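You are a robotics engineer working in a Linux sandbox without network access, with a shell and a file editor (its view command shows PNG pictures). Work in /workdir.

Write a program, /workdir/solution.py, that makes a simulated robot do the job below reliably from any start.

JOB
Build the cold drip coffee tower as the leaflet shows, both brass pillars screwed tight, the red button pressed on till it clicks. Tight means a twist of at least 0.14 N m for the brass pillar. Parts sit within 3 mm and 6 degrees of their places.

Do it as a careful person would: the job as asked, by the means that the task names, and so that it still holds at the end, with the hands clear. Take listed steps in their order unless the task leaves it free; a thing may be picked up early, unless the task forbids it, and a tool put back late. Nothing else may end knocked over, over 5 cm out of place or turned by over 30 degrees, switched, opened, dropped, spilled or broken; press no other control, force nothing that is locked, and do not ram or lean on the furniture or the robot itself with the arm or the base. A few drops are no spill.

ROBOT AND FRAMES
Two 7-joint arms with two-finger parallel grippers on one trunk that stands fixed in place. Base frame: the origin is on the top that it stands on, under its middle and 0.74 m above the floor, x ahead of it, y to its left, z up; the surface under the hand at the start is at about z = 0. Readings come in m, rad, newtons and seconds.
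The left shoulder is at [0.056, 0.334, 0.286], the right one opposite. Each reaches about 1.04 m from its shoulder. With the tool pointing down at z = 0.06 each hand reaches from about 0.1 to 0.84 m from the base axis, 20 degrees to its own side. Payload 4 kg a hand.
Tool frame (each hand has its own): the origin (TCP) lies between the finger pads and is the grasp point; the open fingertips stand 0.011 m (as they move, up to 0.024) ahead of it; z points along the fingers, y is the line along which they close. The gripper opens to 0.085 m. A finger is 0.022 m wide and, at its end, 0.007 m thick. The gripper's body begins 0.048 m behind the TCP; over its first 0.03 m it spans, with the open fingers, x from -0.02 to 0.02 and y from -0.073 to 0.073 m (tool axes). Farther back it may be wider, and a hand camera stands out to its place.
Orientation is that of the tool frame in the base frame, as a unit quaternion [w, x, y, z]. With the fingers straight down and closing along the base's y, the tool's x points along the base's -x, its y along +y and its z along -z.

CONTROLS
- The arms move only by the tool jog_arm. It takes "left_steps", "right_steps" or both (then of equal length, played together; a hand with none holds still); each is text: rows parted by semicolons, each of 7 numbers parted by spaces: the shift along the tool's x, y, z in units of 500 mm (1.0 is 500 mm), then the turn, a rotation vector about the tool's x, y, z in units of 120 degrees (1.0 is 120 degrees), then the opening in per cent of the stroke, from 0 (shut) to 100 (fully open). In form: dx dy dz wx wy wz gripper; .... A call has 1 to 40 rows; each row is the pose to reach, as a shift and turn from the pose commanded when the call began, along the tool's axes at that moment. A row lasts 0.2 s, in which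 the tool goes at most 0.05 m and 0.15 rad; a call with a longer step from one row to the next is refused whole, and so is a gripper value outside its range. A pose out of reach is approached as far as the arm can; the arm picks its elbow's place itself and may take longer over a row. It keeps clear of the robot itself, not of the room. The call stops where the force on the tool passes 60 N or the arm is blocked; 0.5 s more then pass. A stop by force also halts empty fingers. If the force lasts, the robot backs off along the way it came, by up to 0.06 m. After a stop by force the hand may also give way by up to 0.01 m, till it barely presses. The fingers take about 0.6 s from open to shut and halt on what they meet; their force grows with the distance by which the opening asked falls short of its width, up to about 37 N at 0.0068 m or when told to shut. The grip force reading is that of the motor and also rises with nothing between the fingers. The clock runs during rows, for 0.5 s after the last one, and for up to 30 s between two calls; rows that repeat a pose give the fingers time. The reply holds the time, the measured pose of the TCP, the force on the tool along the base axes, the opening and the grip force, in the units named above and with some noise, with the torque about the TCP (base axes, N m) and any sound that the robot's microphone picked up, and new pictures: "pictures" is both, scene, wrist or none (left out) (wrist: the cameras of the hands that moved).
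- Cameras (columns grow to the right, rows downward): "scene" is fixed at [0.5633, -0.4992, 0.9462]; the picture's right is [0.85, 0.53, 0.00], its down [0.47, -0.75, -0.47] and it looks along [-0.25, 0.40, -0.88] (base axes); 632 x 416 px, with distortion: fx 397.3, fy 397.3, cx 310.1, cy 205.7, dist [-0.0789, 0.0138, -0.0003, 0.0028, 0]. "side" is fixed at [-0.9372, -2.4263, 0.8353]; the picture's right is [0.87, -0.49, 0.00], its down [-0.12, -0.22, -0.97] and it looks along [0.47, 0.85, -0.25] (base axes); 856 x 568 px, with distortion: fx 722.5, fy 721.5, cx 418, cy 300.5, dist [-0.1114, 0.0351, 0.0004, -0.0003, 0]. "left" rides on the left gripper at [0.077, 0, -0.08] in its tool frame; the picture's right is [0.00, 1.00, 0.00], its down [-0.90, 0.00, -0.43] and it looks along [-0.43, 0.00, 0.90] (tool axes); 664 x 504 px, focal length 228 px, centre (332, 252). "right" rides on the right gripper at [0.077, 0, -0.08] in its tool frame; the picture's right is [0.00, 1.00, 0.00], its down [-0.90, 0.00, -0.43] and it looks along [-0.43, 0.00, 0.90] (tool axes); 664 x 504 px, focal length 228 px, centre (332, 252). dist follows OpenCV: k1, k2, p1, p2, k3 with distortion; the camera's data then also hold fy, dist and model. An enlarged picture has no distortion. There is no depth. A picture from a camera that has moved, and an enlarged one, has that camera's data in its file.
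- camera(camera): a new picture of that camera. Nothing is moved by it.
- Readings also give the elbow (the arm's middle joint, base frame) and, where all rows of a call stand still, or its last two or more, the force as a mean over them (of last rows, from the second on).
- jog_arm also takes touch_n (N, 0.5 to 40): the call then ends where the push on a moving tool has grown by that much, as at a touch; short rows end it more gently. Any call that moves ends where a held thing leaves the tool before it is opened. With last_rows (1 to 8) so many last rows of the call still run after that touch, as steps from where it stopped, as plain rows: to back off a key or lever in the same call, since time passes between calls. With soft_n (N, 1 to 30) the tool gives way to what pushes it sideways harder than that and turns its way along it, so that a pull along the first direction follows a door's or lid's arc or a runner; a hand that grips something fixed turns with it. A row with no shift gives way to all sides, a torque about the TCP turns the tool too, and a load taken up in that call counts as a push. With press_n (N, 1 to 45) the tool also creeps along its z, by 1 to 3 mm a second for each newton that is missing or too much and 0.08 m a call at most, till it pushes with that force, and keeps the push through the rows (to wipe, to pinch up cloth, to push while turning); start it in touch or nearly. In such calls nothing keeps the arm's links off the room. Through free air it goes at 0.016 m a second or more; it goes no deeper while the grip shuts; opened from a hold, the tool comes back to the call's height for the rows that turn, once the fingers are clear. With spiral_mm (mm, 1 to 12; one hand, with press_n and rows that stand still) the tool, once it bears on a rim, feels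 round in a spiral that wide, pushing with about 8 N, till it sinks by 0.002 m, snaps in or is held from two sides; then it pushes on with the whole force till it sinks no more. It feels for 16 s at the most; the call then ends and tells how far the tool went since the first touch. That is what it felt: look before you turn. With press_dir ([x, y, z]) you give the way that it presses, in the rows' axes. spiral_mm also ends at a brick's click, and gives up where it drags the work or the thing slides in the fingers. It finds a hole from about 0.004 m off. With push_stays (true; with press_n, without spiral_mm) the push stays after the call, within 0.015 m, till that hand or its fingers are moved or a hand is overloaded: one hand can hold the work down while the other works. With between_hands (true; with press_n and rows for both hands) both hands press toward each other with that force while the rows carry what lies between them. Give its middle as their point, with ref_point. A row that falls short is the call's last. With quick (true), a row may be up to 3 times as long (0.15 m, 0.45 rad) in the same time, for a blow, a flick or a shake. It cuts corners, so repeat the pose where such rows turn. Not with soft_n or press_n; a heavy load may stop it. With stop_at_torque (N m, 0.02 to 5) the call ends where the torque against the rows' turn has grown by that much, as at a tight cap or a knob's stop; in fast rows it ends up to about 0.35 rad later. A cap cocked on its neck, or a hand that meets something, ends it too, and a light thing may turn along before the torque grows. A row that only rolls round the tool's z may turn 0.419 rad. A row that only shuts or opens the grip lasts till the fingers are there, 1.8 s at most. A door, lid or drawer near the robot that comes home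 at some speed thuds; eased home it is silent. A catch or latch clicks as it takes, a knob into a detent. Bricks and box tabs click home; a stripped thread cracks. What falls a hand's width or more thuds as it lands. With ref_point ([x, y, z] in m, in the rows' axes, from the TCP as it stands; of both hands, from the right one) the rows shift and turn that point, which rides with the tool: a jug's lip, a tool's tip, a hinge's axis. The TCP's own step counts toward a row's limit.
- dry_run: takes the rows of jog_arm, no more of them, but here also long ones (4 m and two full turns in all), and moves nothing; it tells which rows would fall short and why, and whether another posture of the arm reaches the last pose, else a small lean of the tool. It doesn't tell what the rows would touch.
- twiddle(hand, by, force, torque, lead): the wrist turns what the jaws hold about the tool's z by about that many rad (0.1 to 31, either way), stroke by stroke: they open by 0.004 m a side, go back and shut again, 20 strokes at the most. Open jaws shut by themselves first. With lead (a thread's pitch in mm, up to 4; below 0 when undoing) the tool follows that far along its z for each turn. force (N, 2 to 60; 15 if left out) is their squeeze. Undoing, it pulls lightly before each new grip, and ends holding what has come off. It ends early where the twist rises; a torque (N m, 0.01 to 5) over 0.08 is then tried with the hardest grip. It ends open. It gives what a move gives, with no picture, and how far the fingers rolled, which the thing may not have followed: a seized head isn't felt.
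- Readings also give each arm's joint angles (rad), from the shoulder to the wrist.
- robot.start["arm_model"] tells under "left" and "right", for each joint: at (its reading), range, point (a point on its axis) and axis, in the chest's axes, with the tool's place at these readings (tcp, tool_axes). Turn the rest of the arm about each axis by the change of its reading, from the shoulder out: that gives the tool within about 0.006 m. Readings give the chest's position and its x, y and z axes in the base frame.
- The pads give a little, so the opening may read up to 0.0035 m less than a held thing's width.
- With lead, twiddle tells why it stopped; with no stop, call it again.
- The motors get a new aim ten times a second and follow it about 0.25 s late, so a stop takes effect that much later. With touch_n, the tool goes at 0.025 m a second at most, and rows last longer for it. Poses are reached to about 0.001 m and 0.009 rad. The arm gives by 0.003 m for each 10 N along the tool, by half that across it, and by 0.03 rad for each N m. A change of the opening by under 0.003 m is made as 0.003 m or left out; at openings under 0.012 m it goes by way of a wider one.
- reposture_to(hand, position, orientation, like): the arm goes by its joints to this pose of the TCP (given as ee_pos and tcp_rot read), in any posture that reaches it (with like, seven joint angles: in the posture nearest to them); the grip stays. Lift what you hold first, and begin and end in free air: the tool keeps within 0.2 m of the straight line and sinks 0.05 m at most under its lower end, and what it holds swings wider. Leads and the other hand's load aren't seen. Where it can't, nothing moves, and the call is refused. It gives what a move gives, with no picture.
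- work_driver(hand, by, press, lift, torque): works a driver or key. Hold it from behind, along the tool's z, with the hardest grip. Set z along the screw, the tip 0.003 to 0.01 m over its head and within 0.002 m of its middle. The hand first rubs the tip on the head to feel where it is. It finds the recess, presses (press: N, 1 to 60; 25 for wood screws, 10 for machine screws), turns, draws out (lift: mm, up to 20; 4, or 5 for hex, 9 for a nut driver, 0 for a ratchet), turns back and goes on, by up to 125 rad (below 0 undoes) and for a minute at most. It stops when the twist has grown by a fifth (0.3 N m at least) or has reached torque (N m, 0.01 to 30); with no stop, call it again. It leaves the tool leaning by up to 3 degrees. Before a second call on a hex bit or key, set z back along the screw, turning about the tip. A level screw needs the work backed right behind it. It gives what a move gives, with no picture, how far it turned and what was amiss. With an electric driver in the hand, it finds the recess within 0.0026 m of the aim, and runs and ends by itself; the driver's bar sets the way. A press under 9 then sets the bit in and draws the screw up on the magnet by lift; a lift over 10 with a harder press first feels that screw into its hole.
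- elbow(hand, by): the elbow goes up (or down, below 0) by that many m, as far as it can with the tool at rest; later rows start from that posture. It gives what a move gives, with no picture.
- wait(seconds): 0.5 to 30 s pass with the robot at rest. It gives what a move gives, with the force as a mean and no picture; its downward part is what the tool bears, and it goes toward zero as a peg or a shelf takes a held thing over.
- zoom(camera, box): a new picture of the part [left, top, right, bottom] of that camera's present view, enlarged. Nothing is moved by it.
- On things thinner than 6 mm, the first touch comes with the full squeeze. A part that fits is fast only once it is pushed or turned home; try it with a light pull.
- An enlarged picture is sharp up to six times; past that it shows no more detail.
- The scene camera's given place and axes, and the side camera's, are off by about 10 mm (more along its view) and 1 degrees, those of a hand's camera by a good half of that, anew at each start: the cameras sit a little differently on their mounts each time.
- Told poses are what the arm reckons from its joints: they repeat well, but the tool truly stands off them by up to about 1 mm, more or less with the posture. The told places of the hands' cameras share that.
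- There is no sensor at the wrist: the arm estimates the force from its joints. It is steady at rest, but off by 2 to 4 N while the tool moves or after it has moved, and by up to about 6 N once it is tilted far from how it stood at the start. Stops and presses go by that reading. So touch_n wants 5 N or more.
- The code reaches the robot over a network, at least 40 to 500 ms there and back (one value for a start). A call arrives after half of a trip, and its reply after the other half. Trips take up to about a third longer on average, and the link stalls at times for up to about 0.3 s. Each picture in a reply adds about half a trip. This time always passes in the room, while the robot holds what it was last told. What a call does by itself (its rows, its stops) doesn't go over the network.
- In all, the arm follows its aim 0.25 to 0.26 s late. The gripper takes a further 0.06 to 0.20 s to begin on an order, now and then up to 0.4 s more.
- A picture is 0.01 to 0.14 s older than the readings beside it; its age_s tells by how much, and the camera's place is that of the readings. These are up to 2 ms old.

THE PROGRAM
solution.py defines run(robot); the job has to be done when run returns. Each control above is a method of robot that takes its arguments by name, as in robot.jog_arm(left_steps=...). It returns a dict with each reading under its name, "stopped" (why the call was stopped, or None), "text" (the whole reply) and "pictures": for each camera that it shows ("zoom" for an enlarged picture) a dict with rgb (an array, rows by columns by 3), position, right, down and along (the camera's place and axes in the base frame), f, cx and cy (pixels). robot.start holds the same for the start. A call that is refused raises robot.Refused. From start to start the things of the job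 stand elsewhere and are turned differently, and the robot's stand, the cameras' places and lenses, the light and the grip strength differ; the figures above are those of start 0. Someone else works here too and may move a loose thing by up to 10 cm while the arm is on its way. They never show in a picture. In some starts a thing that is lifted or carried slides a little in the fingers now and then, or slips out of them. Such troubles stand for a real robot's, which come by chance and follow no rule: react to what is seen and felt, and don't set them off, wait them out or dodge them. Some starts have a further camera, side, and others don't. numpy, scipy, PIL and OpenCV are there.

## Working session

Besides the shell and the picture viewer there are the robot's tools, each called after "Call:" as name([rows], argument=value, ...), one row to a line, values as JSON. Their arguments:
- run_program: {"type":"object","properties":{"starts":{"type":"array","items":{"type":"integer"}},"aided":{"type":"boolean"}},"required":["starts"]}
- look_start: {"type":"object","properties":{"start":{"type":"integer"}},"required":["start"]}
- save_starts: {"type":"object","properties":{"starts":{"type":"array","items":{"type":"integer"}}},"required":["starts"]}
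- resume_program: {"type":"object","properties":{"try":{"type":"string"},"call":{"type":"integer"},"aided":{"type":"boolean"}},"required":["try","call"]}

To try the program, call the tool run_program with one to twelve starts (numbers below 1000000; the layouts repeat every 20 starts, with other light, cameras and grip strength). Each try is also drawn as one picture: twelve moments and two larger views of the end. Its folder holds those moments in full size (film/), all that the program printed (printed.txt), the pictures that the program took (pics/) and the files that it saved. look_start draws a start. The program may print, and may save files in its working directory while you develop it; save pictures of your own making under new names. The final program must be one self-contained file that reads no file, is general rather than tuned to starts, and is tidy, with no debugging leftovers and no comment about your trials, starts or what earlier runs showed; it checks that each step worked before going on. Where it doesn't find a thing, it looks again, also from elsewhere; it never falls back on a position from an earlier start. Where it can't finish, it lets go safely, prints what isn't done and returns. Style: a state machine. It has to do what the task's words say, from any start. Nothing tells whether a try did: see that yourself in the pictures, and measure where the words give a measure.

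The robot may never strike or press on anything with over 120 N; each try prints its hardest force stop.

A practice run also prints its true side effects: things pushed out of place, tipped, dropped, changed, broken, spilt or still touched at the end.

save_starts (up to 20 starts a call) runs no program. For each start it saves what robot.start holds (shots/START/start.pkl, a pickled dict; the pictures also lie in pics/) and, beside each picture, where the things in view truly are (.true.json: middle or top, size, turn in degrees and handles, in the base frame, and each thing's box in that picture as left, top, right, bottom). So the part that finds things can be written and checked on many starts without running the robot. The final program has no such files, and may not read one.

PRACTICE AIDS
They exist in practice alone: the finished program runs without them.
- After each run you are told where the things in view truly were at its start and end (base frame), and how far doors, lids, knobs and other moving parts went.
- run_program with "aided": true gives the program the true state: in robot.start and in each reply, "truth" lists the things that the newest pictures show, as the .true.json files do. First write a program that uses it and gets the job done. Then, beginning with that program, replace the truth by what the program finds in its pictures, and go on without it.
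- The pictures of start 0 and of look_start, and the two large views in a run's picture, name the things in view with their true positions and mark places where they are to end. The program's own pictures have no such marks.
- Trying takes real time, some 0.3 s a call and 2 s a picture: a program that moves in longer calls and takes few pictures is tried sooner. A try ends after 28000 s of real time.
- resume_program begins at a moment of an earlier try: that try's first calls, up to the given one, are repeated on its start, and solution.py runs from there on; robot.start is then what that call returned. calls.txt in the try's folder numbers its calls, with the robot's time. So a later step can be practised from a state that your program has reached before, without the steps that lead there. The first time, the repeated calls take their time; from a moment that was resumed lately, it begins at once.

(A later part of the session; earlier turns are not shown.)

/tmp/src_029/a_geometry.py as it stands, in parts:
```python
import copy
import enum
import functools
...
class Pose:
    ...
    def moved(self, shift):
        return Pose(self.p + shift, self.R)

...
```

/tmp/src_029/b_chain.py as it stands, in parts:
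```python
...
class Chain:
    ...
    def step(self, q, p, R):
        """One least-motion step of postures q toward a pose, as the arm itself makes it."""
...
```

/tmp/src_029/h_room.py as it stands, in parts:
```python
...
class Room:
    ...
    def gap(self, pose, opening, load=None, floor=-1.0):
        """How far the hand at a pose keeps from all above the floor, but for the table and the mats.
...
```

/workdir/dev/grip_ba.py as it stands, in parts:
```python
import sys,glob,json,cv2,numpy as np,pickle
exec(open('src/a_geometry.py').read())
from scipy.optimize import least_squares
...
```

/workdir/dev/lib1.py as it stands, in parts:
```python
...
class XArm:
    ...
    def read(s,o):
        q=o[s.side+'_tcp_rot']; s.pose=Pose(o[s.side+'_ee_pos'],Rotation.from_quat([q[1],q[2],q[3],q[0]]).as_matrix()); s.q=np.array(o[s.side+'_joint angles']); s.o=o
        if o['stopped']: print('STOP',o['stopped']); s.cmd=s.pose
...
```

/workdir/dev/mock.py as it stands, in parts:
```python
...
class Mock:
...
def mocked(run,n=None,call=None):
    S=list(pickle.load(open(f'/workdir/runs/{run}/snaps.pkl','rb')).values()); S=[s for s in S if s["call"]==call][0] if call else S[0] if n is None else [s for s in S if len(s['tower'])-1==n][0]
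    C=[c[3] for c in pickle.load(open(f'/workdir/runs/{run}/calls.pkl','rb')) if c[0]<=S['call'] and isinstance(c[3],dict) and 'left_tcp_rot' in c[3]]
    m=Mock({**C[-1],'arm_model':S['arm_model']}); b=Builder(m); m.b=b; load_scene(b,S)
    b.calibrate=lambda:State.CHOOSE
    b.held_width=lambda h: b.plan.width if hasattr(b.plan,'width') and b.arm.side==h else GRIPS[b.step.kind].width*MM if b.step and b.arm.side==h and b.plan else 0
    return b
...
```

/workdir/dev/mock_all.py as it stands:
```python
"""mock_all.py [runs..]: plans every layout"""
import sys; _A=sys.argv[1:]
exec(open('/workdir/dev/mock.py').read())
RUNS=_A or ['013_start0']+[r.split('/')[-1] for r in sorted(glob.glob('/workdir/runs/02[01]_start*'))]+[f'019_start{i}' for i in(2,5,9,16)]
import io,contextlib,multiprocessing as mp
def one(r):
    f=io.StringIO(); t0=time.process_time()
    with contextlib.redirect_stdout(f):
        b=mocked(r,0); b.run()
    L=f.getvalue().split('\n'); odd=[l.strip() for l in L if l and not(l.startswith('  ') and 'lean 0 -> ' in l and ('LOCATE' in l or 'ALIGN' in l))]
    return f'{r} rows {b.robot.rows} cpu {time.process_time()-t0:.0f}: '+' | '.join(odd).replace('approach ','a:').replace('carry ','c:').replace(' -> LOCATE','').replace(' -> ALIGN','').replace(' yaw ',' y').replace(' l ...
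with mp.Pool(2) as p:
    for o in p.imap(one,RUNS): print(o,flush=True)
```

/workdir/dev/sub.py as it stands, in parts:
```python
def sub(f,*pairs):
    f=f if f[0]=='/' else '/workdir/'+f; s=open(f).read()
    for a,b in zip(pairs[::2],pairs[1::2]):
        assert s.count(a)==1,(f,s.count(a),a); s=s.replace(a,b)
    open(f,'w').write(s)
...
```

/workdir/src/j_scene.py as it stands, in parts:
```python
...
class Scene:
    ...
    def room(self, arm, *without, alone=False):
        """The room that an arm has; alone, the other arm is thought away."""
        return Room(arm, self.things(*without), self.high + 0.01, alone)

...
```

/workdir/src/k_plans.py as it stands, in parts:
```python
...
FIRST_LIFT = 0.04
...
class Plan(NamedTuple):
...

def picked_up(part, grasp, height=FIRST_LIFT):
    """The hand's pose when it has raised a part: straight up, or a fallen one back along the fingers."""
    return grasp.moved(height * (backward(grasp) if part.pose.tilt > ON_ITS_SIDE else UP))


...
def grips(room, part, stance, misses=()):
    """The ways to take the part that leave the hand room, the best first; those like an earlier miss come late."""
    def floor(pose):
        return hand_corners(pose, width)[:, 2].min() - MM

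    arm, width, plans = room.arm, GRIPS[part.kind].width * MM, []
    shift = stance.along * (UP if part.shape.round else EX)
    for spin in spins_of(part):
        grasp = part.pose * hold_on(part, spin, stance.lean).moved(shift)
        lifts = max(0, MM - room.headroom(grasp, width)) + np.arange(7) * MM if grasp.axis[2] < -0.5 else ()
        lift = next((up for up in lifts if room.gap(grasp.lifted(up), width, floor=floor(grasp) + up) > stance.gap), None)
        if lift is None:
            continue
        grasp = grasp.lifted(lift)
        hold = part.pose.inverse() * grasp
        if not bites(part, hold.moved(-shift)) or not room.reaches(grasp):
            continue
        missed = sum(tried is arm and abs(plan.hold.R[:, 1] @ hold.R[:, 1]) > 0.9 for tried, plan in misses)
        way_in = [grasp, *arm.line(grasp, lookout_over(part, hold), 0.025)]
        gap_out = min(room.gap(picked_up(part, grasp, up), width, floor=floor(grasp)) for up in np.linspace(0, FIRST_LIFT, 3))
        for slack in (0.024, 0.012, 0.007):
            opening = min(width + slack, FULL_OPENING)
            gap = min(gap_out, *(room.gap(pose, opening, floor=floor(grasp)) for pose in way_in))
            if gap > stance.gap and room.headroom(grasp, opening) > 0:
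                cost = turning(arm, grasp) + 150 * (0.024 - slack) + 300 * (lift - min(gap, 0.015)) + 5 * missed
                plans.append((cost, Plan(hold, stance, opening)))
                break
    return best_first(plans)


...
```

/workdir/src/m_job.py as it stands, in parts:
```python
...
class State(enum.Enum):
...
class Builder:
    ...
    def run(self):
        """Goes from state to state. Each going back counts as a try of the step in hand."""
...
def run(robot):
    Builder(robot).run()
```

```bash
cd /workdir; awk 'length>125{print FILENAME": "FNR" "length}' src/*; OMP_NUM_THREADS=1 timeout 570 python3 dev/mock_all.py | cut -c1-420
```

```text
src/k_plans.py: 112 126
013_start0 rows 1217 cpu 52: OK
020_start41 rows 1371 cpu 47: a:coaster l y-40 L8 [2.1s] | c:coaster l y80 L8 [0.8s] | a:tank r y120 L32 [5.0s] | c:tank r y-30 L32 [3.3s] | a:lid r y-160 L32 [4.2s] | c:lid r y-168 L45 [0.7s] | OK
020_start43 rows 1217 cpu 37: a:carafe l y98 L16 [2.8s] | a:tank r y-148 L14 [2.8s] | OK
020_start44 rows 1227 cpu 40: a:carafe r y-40 L8 [2.2s] | c:carafe r y-20 L8 [0.5s] | a:lower deck l y90 L8 [0.5s] | c:lower deck l y20 L8 [0.3s] | a:chamber r y70 L55 [6.6s] | c:chamber r y-70 L55 [0.5s] | a:first finial l y-90 L8 [1.0s] | c:first finial l y-140 L8 [0.6s] | a:tank r y120 L8 [1.0s] | c:tank r y140 L8 [0.6s] | OK
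020_start46 rows 1129 cpu 34: a:coaster l y20 L8 [1.2s] | c:coaster l y20 L8 [0.7s] | a:chamber r y90 L8 [1.4s] | c:chamber r y-170 L8 [0.7s] | a:second finial l y-20 L8 [1.8s] | c:second finial l y-120 L8 [0.5s] | a:tank r y60 L8 [0.9s] | c:tank r y150 L8 [0.4s] | a:lid r y78 L12 [1.2s] | OK
020_start47 rows 1138 cpu 45: a:spreader r y93 L14 [1.4s] | a:first finial l y-10 L8 [12.2s] | c:first finial l y50 L8 [0.9s] | a:tank r y30 L17 [0.8s] | c:tank r y-30 L17 [0.5s] | OK
020_start48 rows 1199 cpu 39: a:coaster l y40 L8 [1.3s] | c:coaster l y40 L8 [0.7s] | a:chamber r y50 L8 [1.3s] | c:chamber r y-140 L8 [0.7s] | a:tank l y160 L8 [5.9s] | c:tank l y-150 L8 [0.6s] | OK
020_start50 rows 1203 cpu 60: a:lower deck l y-83 L17 [0.4s] | c:lower deck l y155 L17 [0.3s] | a:second finial l y-110 L8 [8.8s] | c:second finial l y-160 L8 [0.6s] | a:seat r y70 L8 [1.0s] | c:seat r y150 L8 [0.7s] | OK
020_start51 rows 1193 cpu 53: a:first finial l y-50 L17 [10.6s] | c:first finial l y-140 L17 [0.6s] | OK
021_start52 rows 1294 cpu 55: c:first finial r y-20 L0 -> SET_DOWN [1.9s] | first finial, set_down: the hand finds no way to put it down | recover first finial r y-20 L0 -> CARRY [0.0s] | a:tank r y40 L8 [1.2s] | c:tank r y149 L8 [0.5s] | a:button r y-90 L8 [1.4s] | c:button r y-60 L8 [0.5s] | OK
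021_start53 rows 1246 cpu 42: a:carafe r y170 L8 [2.0s] | c:carafe r y-120 L8 [0.6s] | a:collar r y-170 L16 [3.0s] | c:collar r y-90 L8 [0.5s] | MOCK: cannot follow l None | second pillar, align: the l arm stopped: mock | recover second pillar l y170 L0 -> CARRY [0.0s] | a:spreader r y30 L8 [0.7s] | c:spreader r y-50 L8 [0.5s] | a:tank r y-161 L22 [4.4s] | c:tank r y-40 L32 [0.8s] | OK
021_start54 rows 1174 cpu 40: a:tank r y60 L8 [0.8s] | c:tank r y-30 L8 [0.5s] | OK
021_start55 rows 1093 cpu 36: a:second finial l y130 L32 [3.4s] | c:second finial l y70 L32 [0.6s] | OK
021_start57 rows 1254 cpu 35: a:coaster l y60 L8 [1.2s] | c:coaster l y80 L8 [0.6s] | a:second finial l y-10 L8 [1.3s] | c:second finial l y-120 L8 [0.7s] | a:seat r y20 L32 [2.2s] | c:seat r y-160 L32 [0.8s] | OK
021_start58 rows 1195 cpu 40: a:carafe l y60 L8 [8.3s] | c:carafe l y90 L8 [0.7s] | OK
021_start59 rows 1167 cpu 36: a:coaster l y40 L8 [1.2s] | c:coaster l y40 L8 [0.5s] | a:lid r y156 L14 [1.4s] | OK
019_start2 rows 1757 cpu 43: a:lower deck r y-89 L17 [2.0s] | c:lower deck r y-179 L17 [0.4s] | a:first finial l y30 L8 [1.8s] | c:first finial l y-0 L8 [0.6s] | a:second finial l y40 L32 [4.1s] | c:second finial l y30 L32 [0.5s] | a:seat r y40 L8 [1.3s] | c:seat r y140 L8 [0.6s] | a:tank l y120 L8 [3.4s] | c:tank l y170 L8 [0.6s] | a:lid r y61 L11 [1.4s] | OK
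019_start5 rows 1209 cpu 47: a:carafe r y148 L15 [2.1s] | a:chamber r y40 L17 [7.1s] | c:chamber r y40 L17 -> SET_DOWN [1.2s] | set_down chamber r y110 L17 -> CHOOSE [0.5s] | a:seat r y0 L8 [2.5s] | c:seat r y-10 L8 [0.6s] | OK
019_start9 rows 1081 cpu 41: a:seat r y140 L8 [0.9s] | c:seat r y170 L8 [0.6s] | a:lid r y-179 L13 [1.5s] | OK
019_start16 rows 1215 cpu 46: a:carafe r y20 L8 [2.3s] | c:carafe r y-50 L8 [0.6s] | a:chamber l y110 L8 [8.8s] | c:chamber l y130 L8 [0.8s] | OK
```

```bash
cd /workdir; cat src/b_chain.py src/d_vision.py; sed -n 53,165p src/c_shapes.py; cat dev/build.py
```

```text
# ---------------------------------------------------------------- kinematics

class Chain:
    """Forward and inverse kinematics of one arm, from the model that the robot gives."""

    def __init__(self, model, chest):
        self.points = chest.apply(model["point"])
        self.axes = unit(np.array(model["axis"]) @ chest.R.T)
        self.tool = chest * Pose(model["tcp"], Rotation.from_matrix(np.array(model["tool_axes"]).T).as_matrix())
        self.limits = np.array(model["range"])
        points, axes, p, R = self.forward(-np.array([model["at"]]))
        self.points, self.axes, self.tool = points[0], axes[0], Pose(p[0], R[0])
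        self.signs = np.sign(self.axes.sum(axis=1))
        self.shoulder = np.append(self.points[0, :2], self.points[1, 2])
        self.upper, self.fore = np.diff(self.points[[1, 3, 5], 2])
        self.hand = self.tool.p[2] - self.points[5, 2]

    def forward(self, q):
        """For postures q (n by 7): the joints' points and axes, the tool's place and axes."""
        n = len(q)
        turns = turn((q[:, :, None] * self.axes).reshape(-1, 3)).reshape(n, 7, 3, 3)
        R, t = np.tile(np.eye(3), (n, 1, 1)), np.zeros((n, 3))
        points, axes = np.empty((n, 7, 3)), np.empty((n, 7, 3))
        for j in range(7):
            points[:, j] = R @ self.points[j] + t
            axes[:, j] = R @ self.axes[j]
            R = R @ turns[:, j]
            t = points[:, j] - R @ self.points[j]
        return points, axes, R @ self.tool.p + t, R @ self.tool.R

    def step(self, q, p, R):
        """One least-motion step of postures q toward a pose, as the arm itself makes it."""
        points, axes, at, now = self.forward(q)
        twist = R @ now.transpose(0, 2, 1)
        error = np.hstack([p - at, (twist[:, [2, 0, 1], [1, 2, 0]] - twist[:, [1, 2, 0], [2, 0, 1]]) / 2])
        J = np.concatenate([np.cross(axes, at[:, None] - points), axes], axis=2)
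        gain = np.linalg.solve(J.transpose(0, 2, 1) @ J + 1e-5 * np.eye(6), error[:, :, None])
        return q + (J @ gain)[:, :, 0], norm(error)

    def follow(self, q, poses):
        """The postures that the arm takes along the poses, or None where it loses them."""
        q, postures = np.array([q], float), []
        for pose in poses:
            for _ in range(3):
                q, error = self.step(q, pose.p, pose.R)
                if error[0] < 0.004:
                    break
            else:
                return None
            postures.append(q[0])
        return np.array(postures)

    def rising(self, q):
        """The postures through which the elbow goes up as far as it can while the tool rests."""
        _, _, p, R = self.forward(q[None])
        postures = [q]
        for _ in range(60):
            points, axes = (rows[0] for rows in self.forward(q[None])[:2])
            idle = np.linalg.svd(np.hstack([np.cross(axes, p - points), axes]))[0][:, -1]
            rise = idle[:3] @ np.cross(axes[:3], points[3] - points[:3])[:, 2]
            q = self.step((q + 0.08 * np.sign(rise) * idle)[None], p, R)[0][0]
            if abs(rise) < 0.015 or self.margin(q) < min(0.2, self.margin(postures[-1])):
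                break
            postures.append(q)
        return np.array(postures)

    def postures(self, pose):
        """Postures that reach the pose, for a range of elbow places."""
        reach = pose.p - self.hand * pose.axis - self.shoulder
        span = norm(reach)
        if not abs(self.upper - self.fore) + 0.05 < span < self.upper + self.fore - 0.03:
            return np.zeros((0, 7))
        along = reach / span
        side = unit(np.cross(UP + 1e-3 * EX, along))
        swivel = np.radians(np.arange(-100, 101, 12.5))[:, None]
        out = np.cos(swivel) * np.cross(along, side) + np.sin(swivel) * side
        ahead = (self.upper ** 2 - self.fore ** 2 + span ** 2) / (2 * span)
        elbow = ahead * along + np.sqrt(self.upper ** 2 - ahead ** 2) * out
        upper, fore = unit(elbow), unit(reach - elbow)
        hinge = unit(np.cross(upper, fore))
        first = self._euler(np.stack([np.cross(hinge, upper), hinge, upper], axis=2))
        last = self._euler(np.stack([np.cross(hinge, fore), hinge, fore], axis=1) @ pose.R @ self.tool.R.T)
        bend = np.arccos(np.sum(upper * fore, axis=1))[:, None]
        q = np.hstack([first, bend, last])
        flipped = q * [1, -1, 1, 1, 1, 1, 1] + [np.pi, 0, np.pi, 0, 0, 0, 0]
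        q = wrap(np.vstack([q, flipped]) * self.signs)
        for _ in range(3):
            q, error = self.step(q, pose.p, pose.R)
        return q[(error < 0.003) & (self.margin(q) > 0.06)]

    def margin(self, q):
        return np.minimum(q - self.limits[:, 0], self.limits[:, 1] - q).min(axis=-1)

    @staticmethod
    def _euler(R):
        """The angles of a z, y, z joint triple."""
        return np.stack([np.arctan2(R[:, 1, 2], R[:, 0, 2]), np.arccos(np.clip(R[:, 2, 2], -1, 1)),
                         np.arctan2(R[:, 2, 1], -R[:, 2, 0])], axis=1)


# -------------------------------------------------------------------- vision

FAR = 9.0
HAND_CAMERA = Pose((0.077, 0, -0.08), Rotation.from_matrix(
    np.array([[0, 1, 0], [-0.9026, 0, -0.4305], [-0.4305, 0, 0.9026]]).T).as_matrix())

# Edges of one half of the open gripper, in mm along the tool's axes: start, end, dark side, samples.
GRIPPER_EDGES = (
    ((-10.63, 42.65, 1.7), (-10.63, 42.65, -24.4), (0, 1, 0), 14),
    ((-10.63, 42.85, -26.38), (-10.63, 44.45, -26.38), (0, 0, 1), 2),
    ((11.43, 43.97, 4.7), (11.43, 43.97, -24.8), (0, -1, 0), 12),
    ((11.43, 49.13, -5.3), (11.43, 49.13, -24.8), (0, 1, 0), 10),
    ((10.29, 43.65, 8.7), (10.29, 44.65, 8.7), (0, 0, -1), 3),
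    ((10.65, 8.86, -48.54), (10.65, 14.33, -48.54), (0, 0, -1), 6),
    ((10.65, 6.68, -48.86), (10.65, 1.18, -50.34), (0, 0, -1), 5),
    ((10.65, 15.33, -48.94), (10.65, 15.33, -50.54), (0, -1, 0), 3),
)


def sample(image, uv, interpolation=cv2.INTER_LINEAR):
    """The image's values at the pixel places uv (rows by columns by 2)."""
    return cv2.remap(image, (uv - 0.5).astype(np.float32), None, interpolation, borderMode=cv2.BORDER_REPLICATE)


class View:
    """A picture of a hand's camera, with the camera's true place and the hand that is in its way."""

    def __init__(self, picture, mount=None, opening=FULL_OPENING, gain=1.0, robot_blocks=()):
        axes = np.array([picture["right"], picture["down"], picture["along"]], float).T
        self.told = Pose(picture["position"], Rotation.from_matrix(axes).as_matrix())
        self.tool = self.told * HAND_CAMERA.inverse()
        self.camera = self.told * (mount or Pose())
        self.f = float(picture["f"])
        self.centre = np.array([picture["cx"], picture["cy"]], float)
        self.rgb = np.asarray(picture["rgb"])
        self.size = np.array(self.rgb.shape[1::-1])
        self.free = self.depth_before([*map(self.tool.apply, gripper_blocks(opening)), *robot_blocks])
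        red, green, blue = cv2.split(np.log(self.rgb * np.float32(gain) + np.float32(25)))
        tones = cv2.merge([(red + green + blue) / 3, 0.9 * (red - green), 0.6 * (green - blue)])
        self.tones = cv2.GaussianBlur(tones, (0, 0), 0.8)
        slope = norm(self.tones[::4, 2::4] - self.tones[::4, :-2:4]) / 2
        self.grain = float(np.percentile(slope, 40)) + 0.001
        self._tensors = {}

    def project(self, points):
        local = self.camera.local(points)
        return self.centre + self.f * local[..., :2] / np.maximum(local[..., 2:], 1e-3)

    def ray(self, uv):
        flat = (np.asarray(uv, float) - self.centre) / self.f
        return np.concatenate([flat, np.ones(flat.shape[:-1] + (1,))], axis=-1) @ self.camera.R.T

    def pixel_size(self, point):
        return max(self.camera.local(point)[2], 0.03) / self.f

    def shows(self, uv, border=3):
        return np.all((uv > border) & (uv < self.size - border), axis=-1)

    def hides(self, points):
        """Which of the points lie behind the robot."""
        uv = np.clip(self.project(points), 0, self.size - 1).astype(int)
        return self.camera.local(points)[..., 2] > self.free[uv[..., 1], uv[..., 0]]

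    def depth_before(self, blocks):
        """For each pixel, how far the camera sees before one of the convex blocks is in the way."""
        depth = np.full(self.rgb.shape[:2], FAR, np.float32)
        nearest = [float(self.camera.local(corners)[:, 2].min()) for corners in blocks]
        for i in np.argsort(nearest)[::-1]:
            corners = blocks[i][self.camera.local(blocks[i])[:, 2] > 0.01]
            if len(corners) > 2:
                hull = cv2.convexHull(np.clip(self.project(corners), -20000, 20000).astype(np.int32))
                cv2.fillConvexPoly(depth, hull, nearest[i])
        return depth

    def masked(self, thing):
        """The same view, with all left out that lies behind the thing."""
        view = copy.copy(self)
        view.free = np.minimum(self.free, self.depth_before([thing.pose.apply(thing.shape.points)]))
        return view

    def shifted(self, shift):
        view = copy.copy(self)
        view.camera = self.camera.moved(shift)
        return view

    def edge_tensor(self, blur):
        """Per pixel the strength and doubled direction of the edge there, as two bytes."""
        blur = 1.4 ** round(np.log(blur) / np.log(1.4))
        if blur not in self._tensors:
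            self._tensors[blur] = edge_tensor(cv2.GaussianBlur(self.tones, (0, 0), blur),
                                              (2.5 * self.grain / blur + 0.012) / np.hypot(blur, 1))
        return self._tensors[blur]


def edge_tensor(tones, floor):
    gx = cv2.Sobel(tones, cv2.CV_32F, 1, 0, scale=1 / 8)
    gy = cv2.Sobel(tones, cv2.CV_32F, 0, 1, scale=1 / 8)
    total = np.ones((1, 3), np.float32)
    xx, yy, xy = (cv2.transform(a * b, total) for a, b in ((gx, gx), (gy, gy), (gx, gy)))
    power = xx + yy + 1e-12
    strength = np.sqrt(power)
    gain = strength / (strength + np.float32(floor)) / power
    return np.uint8(128.5 + 127 * cv2.merge([(xx - yy) * gain, 2 * xy * gain]))


def likeness(tones, colour):
    """How near (0 to 1) the tones come to a colour."""
    shade, sheen, stray = np.float32(colour)
    offset, run = (tones - shade) / stray, (sheen - shade) / stray
    offset -= np.clip(offset @ run / (run @ run), 0, 1)[..., None] * run
    return np.exp(-0.5 * np.sum(offset ** 2, axis=-1))


def edge_response(tensor, uv, normals):
    """How plainly (-1 to 1) edges with these normals show at the places uv."""
    x, y = normals.T
    first, second = cv2.split((sample(tensor, uv) - np.float32(128)) / 127)
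    return first * (x * x - y * y) + second * (2 * x * y)


def image_normals(view, points, tangents):
    uv = view.project(points)
    along = unit(view.project(points + 1e-4 * tangents) - uv)
    return uv, np.stack([-along[:, 1], along[:, 0]], axis=1)


def find_edges(view, uv, normals, reach, brightening=False):
    """For each place, how far along its normal the likeliest edge lies (pixels), and how plain it is."""
    step = 0.5 if reach < 8 else 1.0
    offsets = np.arange(-np.ceil(reach) - 3, np.ceil(reach) + 3.01, step)
    across = normals[:, None, ::-1] * [-1, 1]
    line = uv[:, None] + offsets[:, None] * normals[:, None]
    profile = sum(sample(view.tones, line + k * across, cv2.INTER_CUBIC) for k in (-1.5, 0, 1.5)) / 3
    span = int(round(1 / step))
    slope = (profile[:, 2 * span:] - profile[:, :-2 * span]) / 2
    slope = np.maximum(slope[:, :, 0], 0) if brightening else norm(slope)
    offsets = offsets[span:-span][1:-1]
    before, here, after = slope[:, :-2], slope[:, 1:-1], slope[:, 2:]
    plain = here ** 2 / (here ** 2 + (2.5 * view.grain) ** 2)
    merit = ((here >= before) & (here > after)) * plain * here ** 0.35 * np.exp(-(offsets / reach) ** 2)
    best = np.argmax(merit, axis=1)[:, None]
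    a, b, c, plain, merit = (np.take_along_axis(v, best, 1)[:, 0] for v in (before, here, after, plain, merit))
    found = offsets[best[:, 0]] + step * np.clip(0.5 * (a - c) / np.minimum(a - 2 * b + c, -1e-9), -1, 1)
    return found, plain * (merit > 0) * (np.abs(found) < 1.5 * reach)


def edge_jacobian(view, points, normals, pivot):
    """How the points move along their image normals with a shift, and a turn about the pivot."""
    local = view.camera.local(points)
    inward = -np.sum(normals * local[:, :2], axis=1) / local[:, 2]
    pull = (np.column_stack([normals, inward]) * view.f / local[:, 2:]) @ view.camera.R.T
    return np.hstack([pull, np.cross(points - pivot, pull)])


def calibrate(views):
    """The camera's offset from its told place, from pictures that show the hand's own open fingers."""
    rows = [(np.array(a) + t * np.subtract(b, a), np.subtract(b, a), dark)
            for a, b, dark, count in GRIPPER_EDGES for t in np.linspace(0, 1, count)]
    half = np.array(rows, float) * MM
    points, tangents, dark = np.concatenate([half, half * [1, -1, 1]]).transpose(1, 0, 2)

    def outline(view, mount):
        view.camera = view.told * mount
        placed = view.tool.apply(points)
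        uv, normals = image_normals(view, placed, unit(tangents) @ view.tool.R.T)
        darker = view.project(view.tool.apply(points + 0.1 * dark)) - uv
        return placed, uv, -normals * np.sign(np.sum(darker * normals, axis=1))[:, None]

    steps = np.arange(-21, 21.1, 1.2) * MM
    shifts = np.stack(np.meshgrid(steps, steps, steps), axis=-1).reshape(-1, 3)
    score = 0
    for view in views:
        placed, _, normals = outline(view, Pose())
        light = cv2.GaussianBlur(view.tones[:, :, 0].copy(), (0, 0), 0.011 * view.f)
        slope = cv2.merge([cv2.Sobel(light, cv2.CV_32F, 1, 0), cv2.Sobel(light, cv2.CV_32F, 0, 1)])
        places = (view.project(placed - (part @ view.told.R.T)[:, None]) for part in np.split(shifts, len(steps)))
        score += view.f * np.concatenate([np.sum(np.sum(sample(slope, uv) * normals, axis=2) * view.shows(uv, 0), axis=1)
                                          for uv in places])
    mount = Pose(shifts[np.argmax(score)])
    for reach in (5, 4, 3, 2, 1.5, 1.2, 1, 1, 1):
        stiffness = np.diag([0, 0, 0] + [(reach / np.radians(1.5)) ** 2] * 3)
        A, b, fitting = stiffness + np.eye(6), stiffness @ np.append(np.zeros(3), -turn_vector(mount.R)), []
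        for view in views:
            placed, uv, normals = outline(view, mount)
            pixels = reach * view.f / 228
            found, plain = find_edges(view, uv, normals, pixels, brightening=True)
            weight = plain * view.shows(uv) / (1 + (found / (0.3 * pixels)) ** 2) / 0.3 ** 2
            J = -edge_jacobian(view, placed, normals, view.camera.p) @ np.kron(np.eye(2), view.told.R)
            A, b = A + J.T @ (J * weight[:, None]), b + J.T @ (weight * found)
            fitting.append(np.mean((np.abs(found) < 0.004 * view.f) & (plain > 0.3)))
        change = np.linalg.solve(A, b)
        mount = Pose(mount.p + change[:3], turn(change[3:]) @ mount.R)
    return mount, float(np.mean(fitting))


def white_balance(view):
    """The gains of red, green and blue that give the table's wood its known colour."""
    table = ground_grid((0.05, -0.5), (0.62, 0.5), 0.01).reshape(-1, 3)
    table = table[view.shows(view.project(table)) & ~view.hides(table)]
    rgb = sample(view.rgb, view.project(table)[None])[0] + 1.0
    warmth = np.log(rgb[:, 0] / rgb[:, 2])
    return np.array([140, 105, 75]) / np.median(rgb[warmth > np.mean(np.percentile(warmth, [15, 90]))], axis=0)

def swept(flat, angles):
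    """Points or directions given as (radial, axial), swung round the z axis by the angles."""
    flat, angles = np.broadcast_arrays(np.asarray(flat, float), np.asarray(angles, float)[..., None])
    angles = angles[..., 0]
    return np.stack([flat[..., 0] * np.cos(angles), flat[..., 0] * np.sin(angles), flat[..., 1]], axis=-1)


def spread(length, spacing, least=1):
    """Evenly spaced shares (0 to 1) of a length."""
    count = max(least, int(round(length / spacing)))
    return (np.arange(count) + 0.5) / count


def some(rows, count):
    """At most so many of the rows, taken evenly."""
    return rows[np.linspace(0, len(rows) - 1, min(count, len(rows))).astype(int)]


class Lathe:
    """A turned surface: its outline is a run of radius, height (mm) with the material on its left."""

    def __init__(self, *outline, at=0):
        self.outline = np.reshape(outline, (-1, 2)) * MM
        self.at = EX * at * MM
        self.starts, self.runs = self.outline[:-1], np.diff(self.outline, axis=0)
        self.normals = unit(self.runs[:, ::-1] * [1, -1])

    def creases(self):
        """Along the sharp edges: point, tangent and the normals of the two faces that meet there."""
        for corner, before, after in zip(self.starts[1:], self.normals, self.normals[1:]):
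            if before @ after < 0.95:
                angles = 2 * np.pi * spread(corner[0] + 0.012, 0.001)
                yield np.stack([swept(corner, angles) + self.at, swept((1, 0), angles + np.pi / 2),
                                swept(before, angles), swept(after, angles)], axis=1)

    def limbs(self, eye):
        """The same along the lines where the round faces turn away from the eye."""
        x, y, z = eye - self.at
        for start, run, normal in zip(self.starts, self.runs, self.normals):
            if normal[0] < 0.3 or norm(run) < 0.003:
                continue
            cosine = (start[0] - normal[1] * (z - start[1]) / normal[0]) / max(np.hypot(x, y), 1e-6)
            if abs(cosine) < 0.97:
                angles = np.arctan2(y, x) + np.arccos(cosine) * np.array([[1], [-1]])
                points = swept(start + spread(min(norm(run), 0.048), 0.003)[:, None] * run, angles) + self.at
                rows = np.broadcast_arrays(points, swept(unit(run), angles), *[swept(normal, angles)] * 2)
                yield np.stack(rows, axis=2).reshape(-1, 4, 3)

    def faces(self):
        """Points all over the surface, with their normals."""
        for start, run, normal in zip(self.starts, self.runs, self.normals):
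            for share in spread(norm(run), 0.005, least=int(norm(run) > 0.002)):
                place = start + share * run
                angles = 2 * np.pi * spread(2 * np.pi * place[0], 0.005, least=6)
                yield np.stack([swept(place, angles) + self.at, swept(normal, angles)], axis=1)

    def blocks(self, points, eye):
        """Whether the surface lies between each of the points and the eye."""
        p, d = (points - self.at).T[:, :, None], (eye - points).T[:, :, None]
        (r, z), (dr, dz) = self.starts.T, self.runs.T
        u, v = r * dz + (p[2] - z) * dr, d[2] * dr
        a = (d[0] ** 2 + d[1] ** 2) * dz ** 2 - v ** 2 + 1e-30
        b = (p[0] * d[0] + p[1] * d[1]) * dz ** 2 - u * v
        gap = (u * d[0] - v * p[0]) ** 2 + (u * d[1] - v * p[1]) ** 2 - (dz * (p[0] * d[1] - p[1] * d[0])) ** 2
        hit = np.zeros(gap.shape, bool)
        for sign in (1, -1):
            t = (sign * dz * np.sqrt(np.abs(gap)) - b) / a
            x, y, height = p + np.clip(t, 0, 1) * d
            beside = np.hypot(np.hypot(x, y) - r - dr / 2, height - z - dz / 2)
            hit |= (gap >= 0) & (t > 0) & (t < 1) & (beside <= np.hypot(dr, dz) / 2)
        return hit.any(axis=1)


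class Slab:
    """A board, given in mm, with round holes (place along it, radius)."""

    def __init__(self, length, width, thickness, holes=()):
        self.half = np.array([length, width, thickness]) * MM / 2
        self.middle = UP * self.half[2]
        self.holes = np.reshape(holes, (-1, 2)) * MM
        self.spacing = self.half.max() / 13

    def creases(self):
        for along, a, b in ((EX, EY, UP), (EY, UP, EX), (UP, EX, EY)):
            shares = 2 * spread(2 * along @ self.half, self.spacing) - 1
            for first, second in ((a, b), (b, -a), (-a, -b), (-b, a)):
                points = self.middle + (first + second + shares[:, None] * along) * self.half
                yield np.stack(np.broadcast_arrays(points, along, first, second), axis=1)
        top = 2 * self.half[2] / MM
        for at, r in self.holes / MM:
            yield from Lathe(r + 1, top, r, top, r, 0, r + 1, 0, at=at).creases()

    def limbs(self, eye):
        return ()

    def faces(self):
        for normal, a, b in ((EX, EY, UP), (EY, UP, EX), (UP, EX, EY)):
            s, t = (2 * spread(2 * axis @ self.half, 1.2 * self.spacing) - 1 for axis in (a, b))
            grid = (s[:, None, None] * a + t[:, None] * b).reshape(-1, 3)
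            for side in (normal, -normal):
                points = self.middle + (grid + side) * self.half
                yield np.stack(np.broadcast_arrays(points[~self._in_hole(points).any(axis=1)], side), axis=1)

    def blocks(self, points, eye):
        d = eye - points + 1e-12
        ends = (self.middle + self.half * [[[1]], [[-1]]] - points) / d
        enter, leave = np.maximum(ends.min(axis=0).max(axis=1), 0), np.minimum(ends.max(axis=0).min(axis=1), 1)
        through = self._in_hole(points + enter[:, None] * d) & self._in_hole(points + leave[:, None] * d)
        return (enter < leave) & ~through.any(axis=1)

    def _in_hole(self, points):
        return np.hypot(points[:, :1] - self.holes[:, 0], points[:, 1:2]) < self.holes[:, 1]
"""build.py [tail.py]: concatenates src (+ a dev tail) into solution.py"""
import sys,glob
s=''.join(open(f).read() for f in sorted(glob.glob('/workdir/src/*.py')))
for t in sys.argv[1:]: s+='\n\n'+open(t).read()
open('/workdir/solution.py','w').write(s)
compile(s,'solution.py','exec'); print(len(s.splitlines()),'lines')
```

```bash
cd /workdir; cat > /tmp/m6.py <<'E'
exec(open('/workdir/dev/mock.py').read())
b=mocked('021_start53',0); ch=b.choose
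def choose():
    if len(b.scene.tower)>6: return State.DONE
    return ch()
b.choose=choose
j=Mock.jog_arm
def jog(s,**k):
    h='left' if 'left_steps' in k else 'right'; q=s.q[h].copy(); P=s.P[h]; o=j(s,**k)
    if b.step.name=='second pillar': print('   ',h,q.round(2),P.p.round(3),'->',s.P[h].p.round(3),len(k[h+'_steps'].split(';')),o['stopped'], k[h+'_steps'][-70:] if o['stopped'] else '')
    return o
Mock.jog_arm=jog
b.run()
E
OMP_NUM_THREADS=1 python3 /tmp/m6.py | tail -28; grep -A12 "^carry second pillar" runs/027_start93/log.txt | cut -c1-170
```

```text
  carry lower deck left yaw 94 lean 0 -> ALIGN [0.4s]
  approach first pillar left yaw 120 lean 0 -> LOCATE [1.6s]
  carry first pillar left yaw 110 lean 0 -> ALIGN [0.5s]
    left [ 0.1   0.3  -1.1   1.92  0.3   1.1  -0.11] [0.24  0.052 0.24 ] -> [0.392 0.298 0.155] 13 None 
  approach second pillar left yaw -180 lean 0 -> LOCATE [1.2s]
    left [-0.43  0.36 -0.67  2.08  0.3   0.8  -0.42] [0.392 0.298 0.155] -> [0.392 0.298 0.132] 1 None 
    left [-0.4   0.4  -0.63  2.11  0.36  0.73 -0.47] [0.392 0.298 0.132] -> [0.392 0.298 0.128] 1 None 
    left [-0.39  0.41 -0.63  2.12  0.37  0.72 -0.48] [0.392 0.298 0.128] -> [0.392 0.298 0.062] 14 None 
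    left [-0.26  0.55 -0.48  2.2   0.53  0.5  -0.62] [0.392 0.298 0.062] -> [0.392 0.298 0.062] 1 None 
    left [-0.26  0.55 -0.48  2.2   0.53  0.5  -0.62] [0.392 0.298 0.062] -> [0.392 0.298 0.102] 3 None 
    left [-0.35  0.47 -0.58  2.15  0.43  0.63 -0.54] [0.392 0.298 0.102] -> [0.173 0.178 0.299] 13 None 
    right [ 0.68  0.35  0.58  2.02 -0.62  1.09 -0.8 ] [ 0.354 -0.146  0.185] -> [ 0.346 -0.03   0.185] 3 None 
  carry second pillar left yaw 170 lean 0 -> ALIGN [0.6s]
    left [-0.44 -0.51 -0.76  2.09 -0.34  1.44 -0.03] [0.173 0.178 0.299] -> [0.232 0.168 0.299] 2 None 
   MOCK: cannot follow left None
    left [-0.59 -0.32 -0.96  2.   -0.27  1.34 -0.11] [0.232 0.168 0.299] -> [0.232 0.168 0.299] 3 mock 29;-0.000000 -0.000000 0.230000 0.000000 -0.000000 -0.000000 11.723329
second pillar, align: the left arm stopped: mock
    left [-0.59 -0.32 -0.96  2.   -0.27  1.34 -0.11] [0.232 0.168 0.299] -> [0.232 0.168 0.299] 1 None 
  recover second pillar left yaw 170 lean 0 -> CARRY [0.0s]
    left [-0.59 -0.32 -0.96  2.   -0.27  1.34 -0.11] [0.232 0.168 0.299] -> [0.186 0.206 0.299] 4 None 
  carry second pillar left yaw 140 lean 0 -> ALIGN [0.4s]
    left [-0.28 -0.43 -0.61  2.12 -0.24  1.39  0.46] [0.186 0.206 0.299] -> [0.232 0.168 0.299] 2 None 
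    left [-0.37 -0.24 -0.86  2.   -0.19  1.3   0.27] [0.232 0.168 0.299] -> [0.232 0.168 0.184] 3 None 
    left [-0.38  0.1  -1.18  2.28  0.12  0.83 -0.18] [0.232 0.168 0.184] -> [0.232 0.168 0.179] 1 None 
    left [-0.35  0.12 -1.17  2.29  0.15  0.81 -0.22] [0.232 0.168 0.179] -> [0.232 0.168 0.168] 1 None 
    left [-0.29  0.17 -1.14  2.31  0.22  0.77 -0.31] [0.232 0.168 0.168] -> [0.232 0.168 0.168] 1 None 
    left [-0.29  0.17 -1.14  2.31  0.22  0.77 -0.31] [0.232 0.168 0.168] -> [0.232 0.168 0.24 ] 4 None 
    left [-0.55 -0.18 -1.1   2.15 -0.18  1.08  0.24] [0.232 0.168 0.24 ] -> [0.232 0.168 0.24 ] 1 None 
carry second pillar left #174 t412.2 real1108 cpu73 mb302
  load#175 pillar[392.6 297.8  15.6] lean[-0.1  0.1] tool-d[-0.   0.1 32. ] -0.1:[0.17] -4.4:[0.19] -13.1:[0.25] -18.3:[0.32] -28.0:[0.51] -32.0:[0.66] SLID
  yaw 40 q [-0.35 -0.16 -0.72  1.93 -0.11  1.33  2.12] grip 17.7
align second pillar left #176 t415.8 real1117 cpu73 mb302
  load#177 pillar[277.5 206.5 229.2] lean[-0.3 -0. ] tool-d[-0.3 -0.5  1.6] -0.2:[0.38] 28.8:[0.13] 18.5:[0.21] 12.8:[0.25] 4.2:[0.33] -1.6:[0.48]
  fit#178 track_tower deck[235.7 110.  100.5] lean[0. 0.] yaw 93.9 d[ 0.2  0.2 -0.1] tool-d[-0.3  0.   0.1] ev[0.7]
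  fit#179 measure_mate base[235.  109.8   0.5] lean[0. 0.] yaw 93.9 d[-0.6 -0.8 -0. ] tool-d[ 0.9 -0.3  0. ] ev[0.1]
  #181 t423.7 jog_arm {'touch_n': 7.0} p[232.  167.5 217.4] F[0.0, 1.1, -0.9] w17.7 g28.3 
  fit#183 side_view deck[235.7 110.1 100.5] lean[0. 0.] yaw 93.9 d[0.  0.1 0.1] tool-d[-0.1  0.1 -0.1] ev[0.61]
  load#183 pillar[231.4 167.3 130.7] lean[-0.  0.] tool-d[ 0.2  0.2 -1. ] 1.0:[0.33, 0.74] 1.1:[0.33, 0.74] 1.4:[0.31, 0.74] 28.3:[0.1, 0.27] 18.8:[0.19, 0.38] 16.1:[0.18
insert second pillar left #183 t423.7 real1142 cpu74 mb302
  #184 t426.2 jog_arm {'touch_n': 12} p[231.7 167.6 210.7] F[-0.9, -0.2, -0.1] w17.7 g28.3 
  #185 t428.6 jog_arm {'touch_n': 7.0} p[232.1 167.7 199.7] F[0.1, 0.5, 0.5] w17.7 g28.5 stopped in row 8 (left hand): TOUCH
```

```bash
cd /workdir; cat > /tmp/e6.py <<'E'
exec(open('dev/sub.py').read())
sub('src/k_plans.py','''        gap_out = min(room.gap(picked_up(part, grasp, up), width, floor=floor(grasp)) for up in np.linspace(0, FIRST_LIFT, 3))
''','''        gap_out = min(room.gap(picked_up(part, grasp, share), width, floor=floor(grasp)) for share in (0, 0.5, 1))
''','''def picked_up(part, grasp, height=FIRST_LIFT):
    """The hand's pose when it has raised a part: straight up, or a fallen one back along the fingers."""
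    return grasp.moved(height * (''','''def picked_up(part, grasp, share=1):
    """The hand's pose after a share of the first lift: straight up, or with a fallen part back along the fingers."""
    return grasp.moved(share * FIRST_LIFT * (''')
sub('src/a_geometry.py','''import copy
''','''"""Builds the cold drip coffee tower, part by part in the order of its leaflet.

The hands' cameras find the parts by their colours and by fitting their shapes to the edges in the pictures.
For each part a state machine (Builder, at the end of the file) chooses an arm and a grip, looks again, picks
the part up, measures its mate and how it sits in the fingers, sets it in by touch, screws or presses it home
where it needs that, and looks whether it is in its place. What was moved or has slipped is sought anew.

Lengths are in metres and angles in radians, unless a table says otherwise; poses are in the base frame.
"""

import copy
''')
E
python3 /tmp/e6.py; awk 'length>125{print FILENAME": "FNR" "length}' src/*; python3 dev/build.py dev/tail_log.py; rm -rf /tmp/src_030; cp -r src /tmp/src_030
```

```text
2495 lines
```

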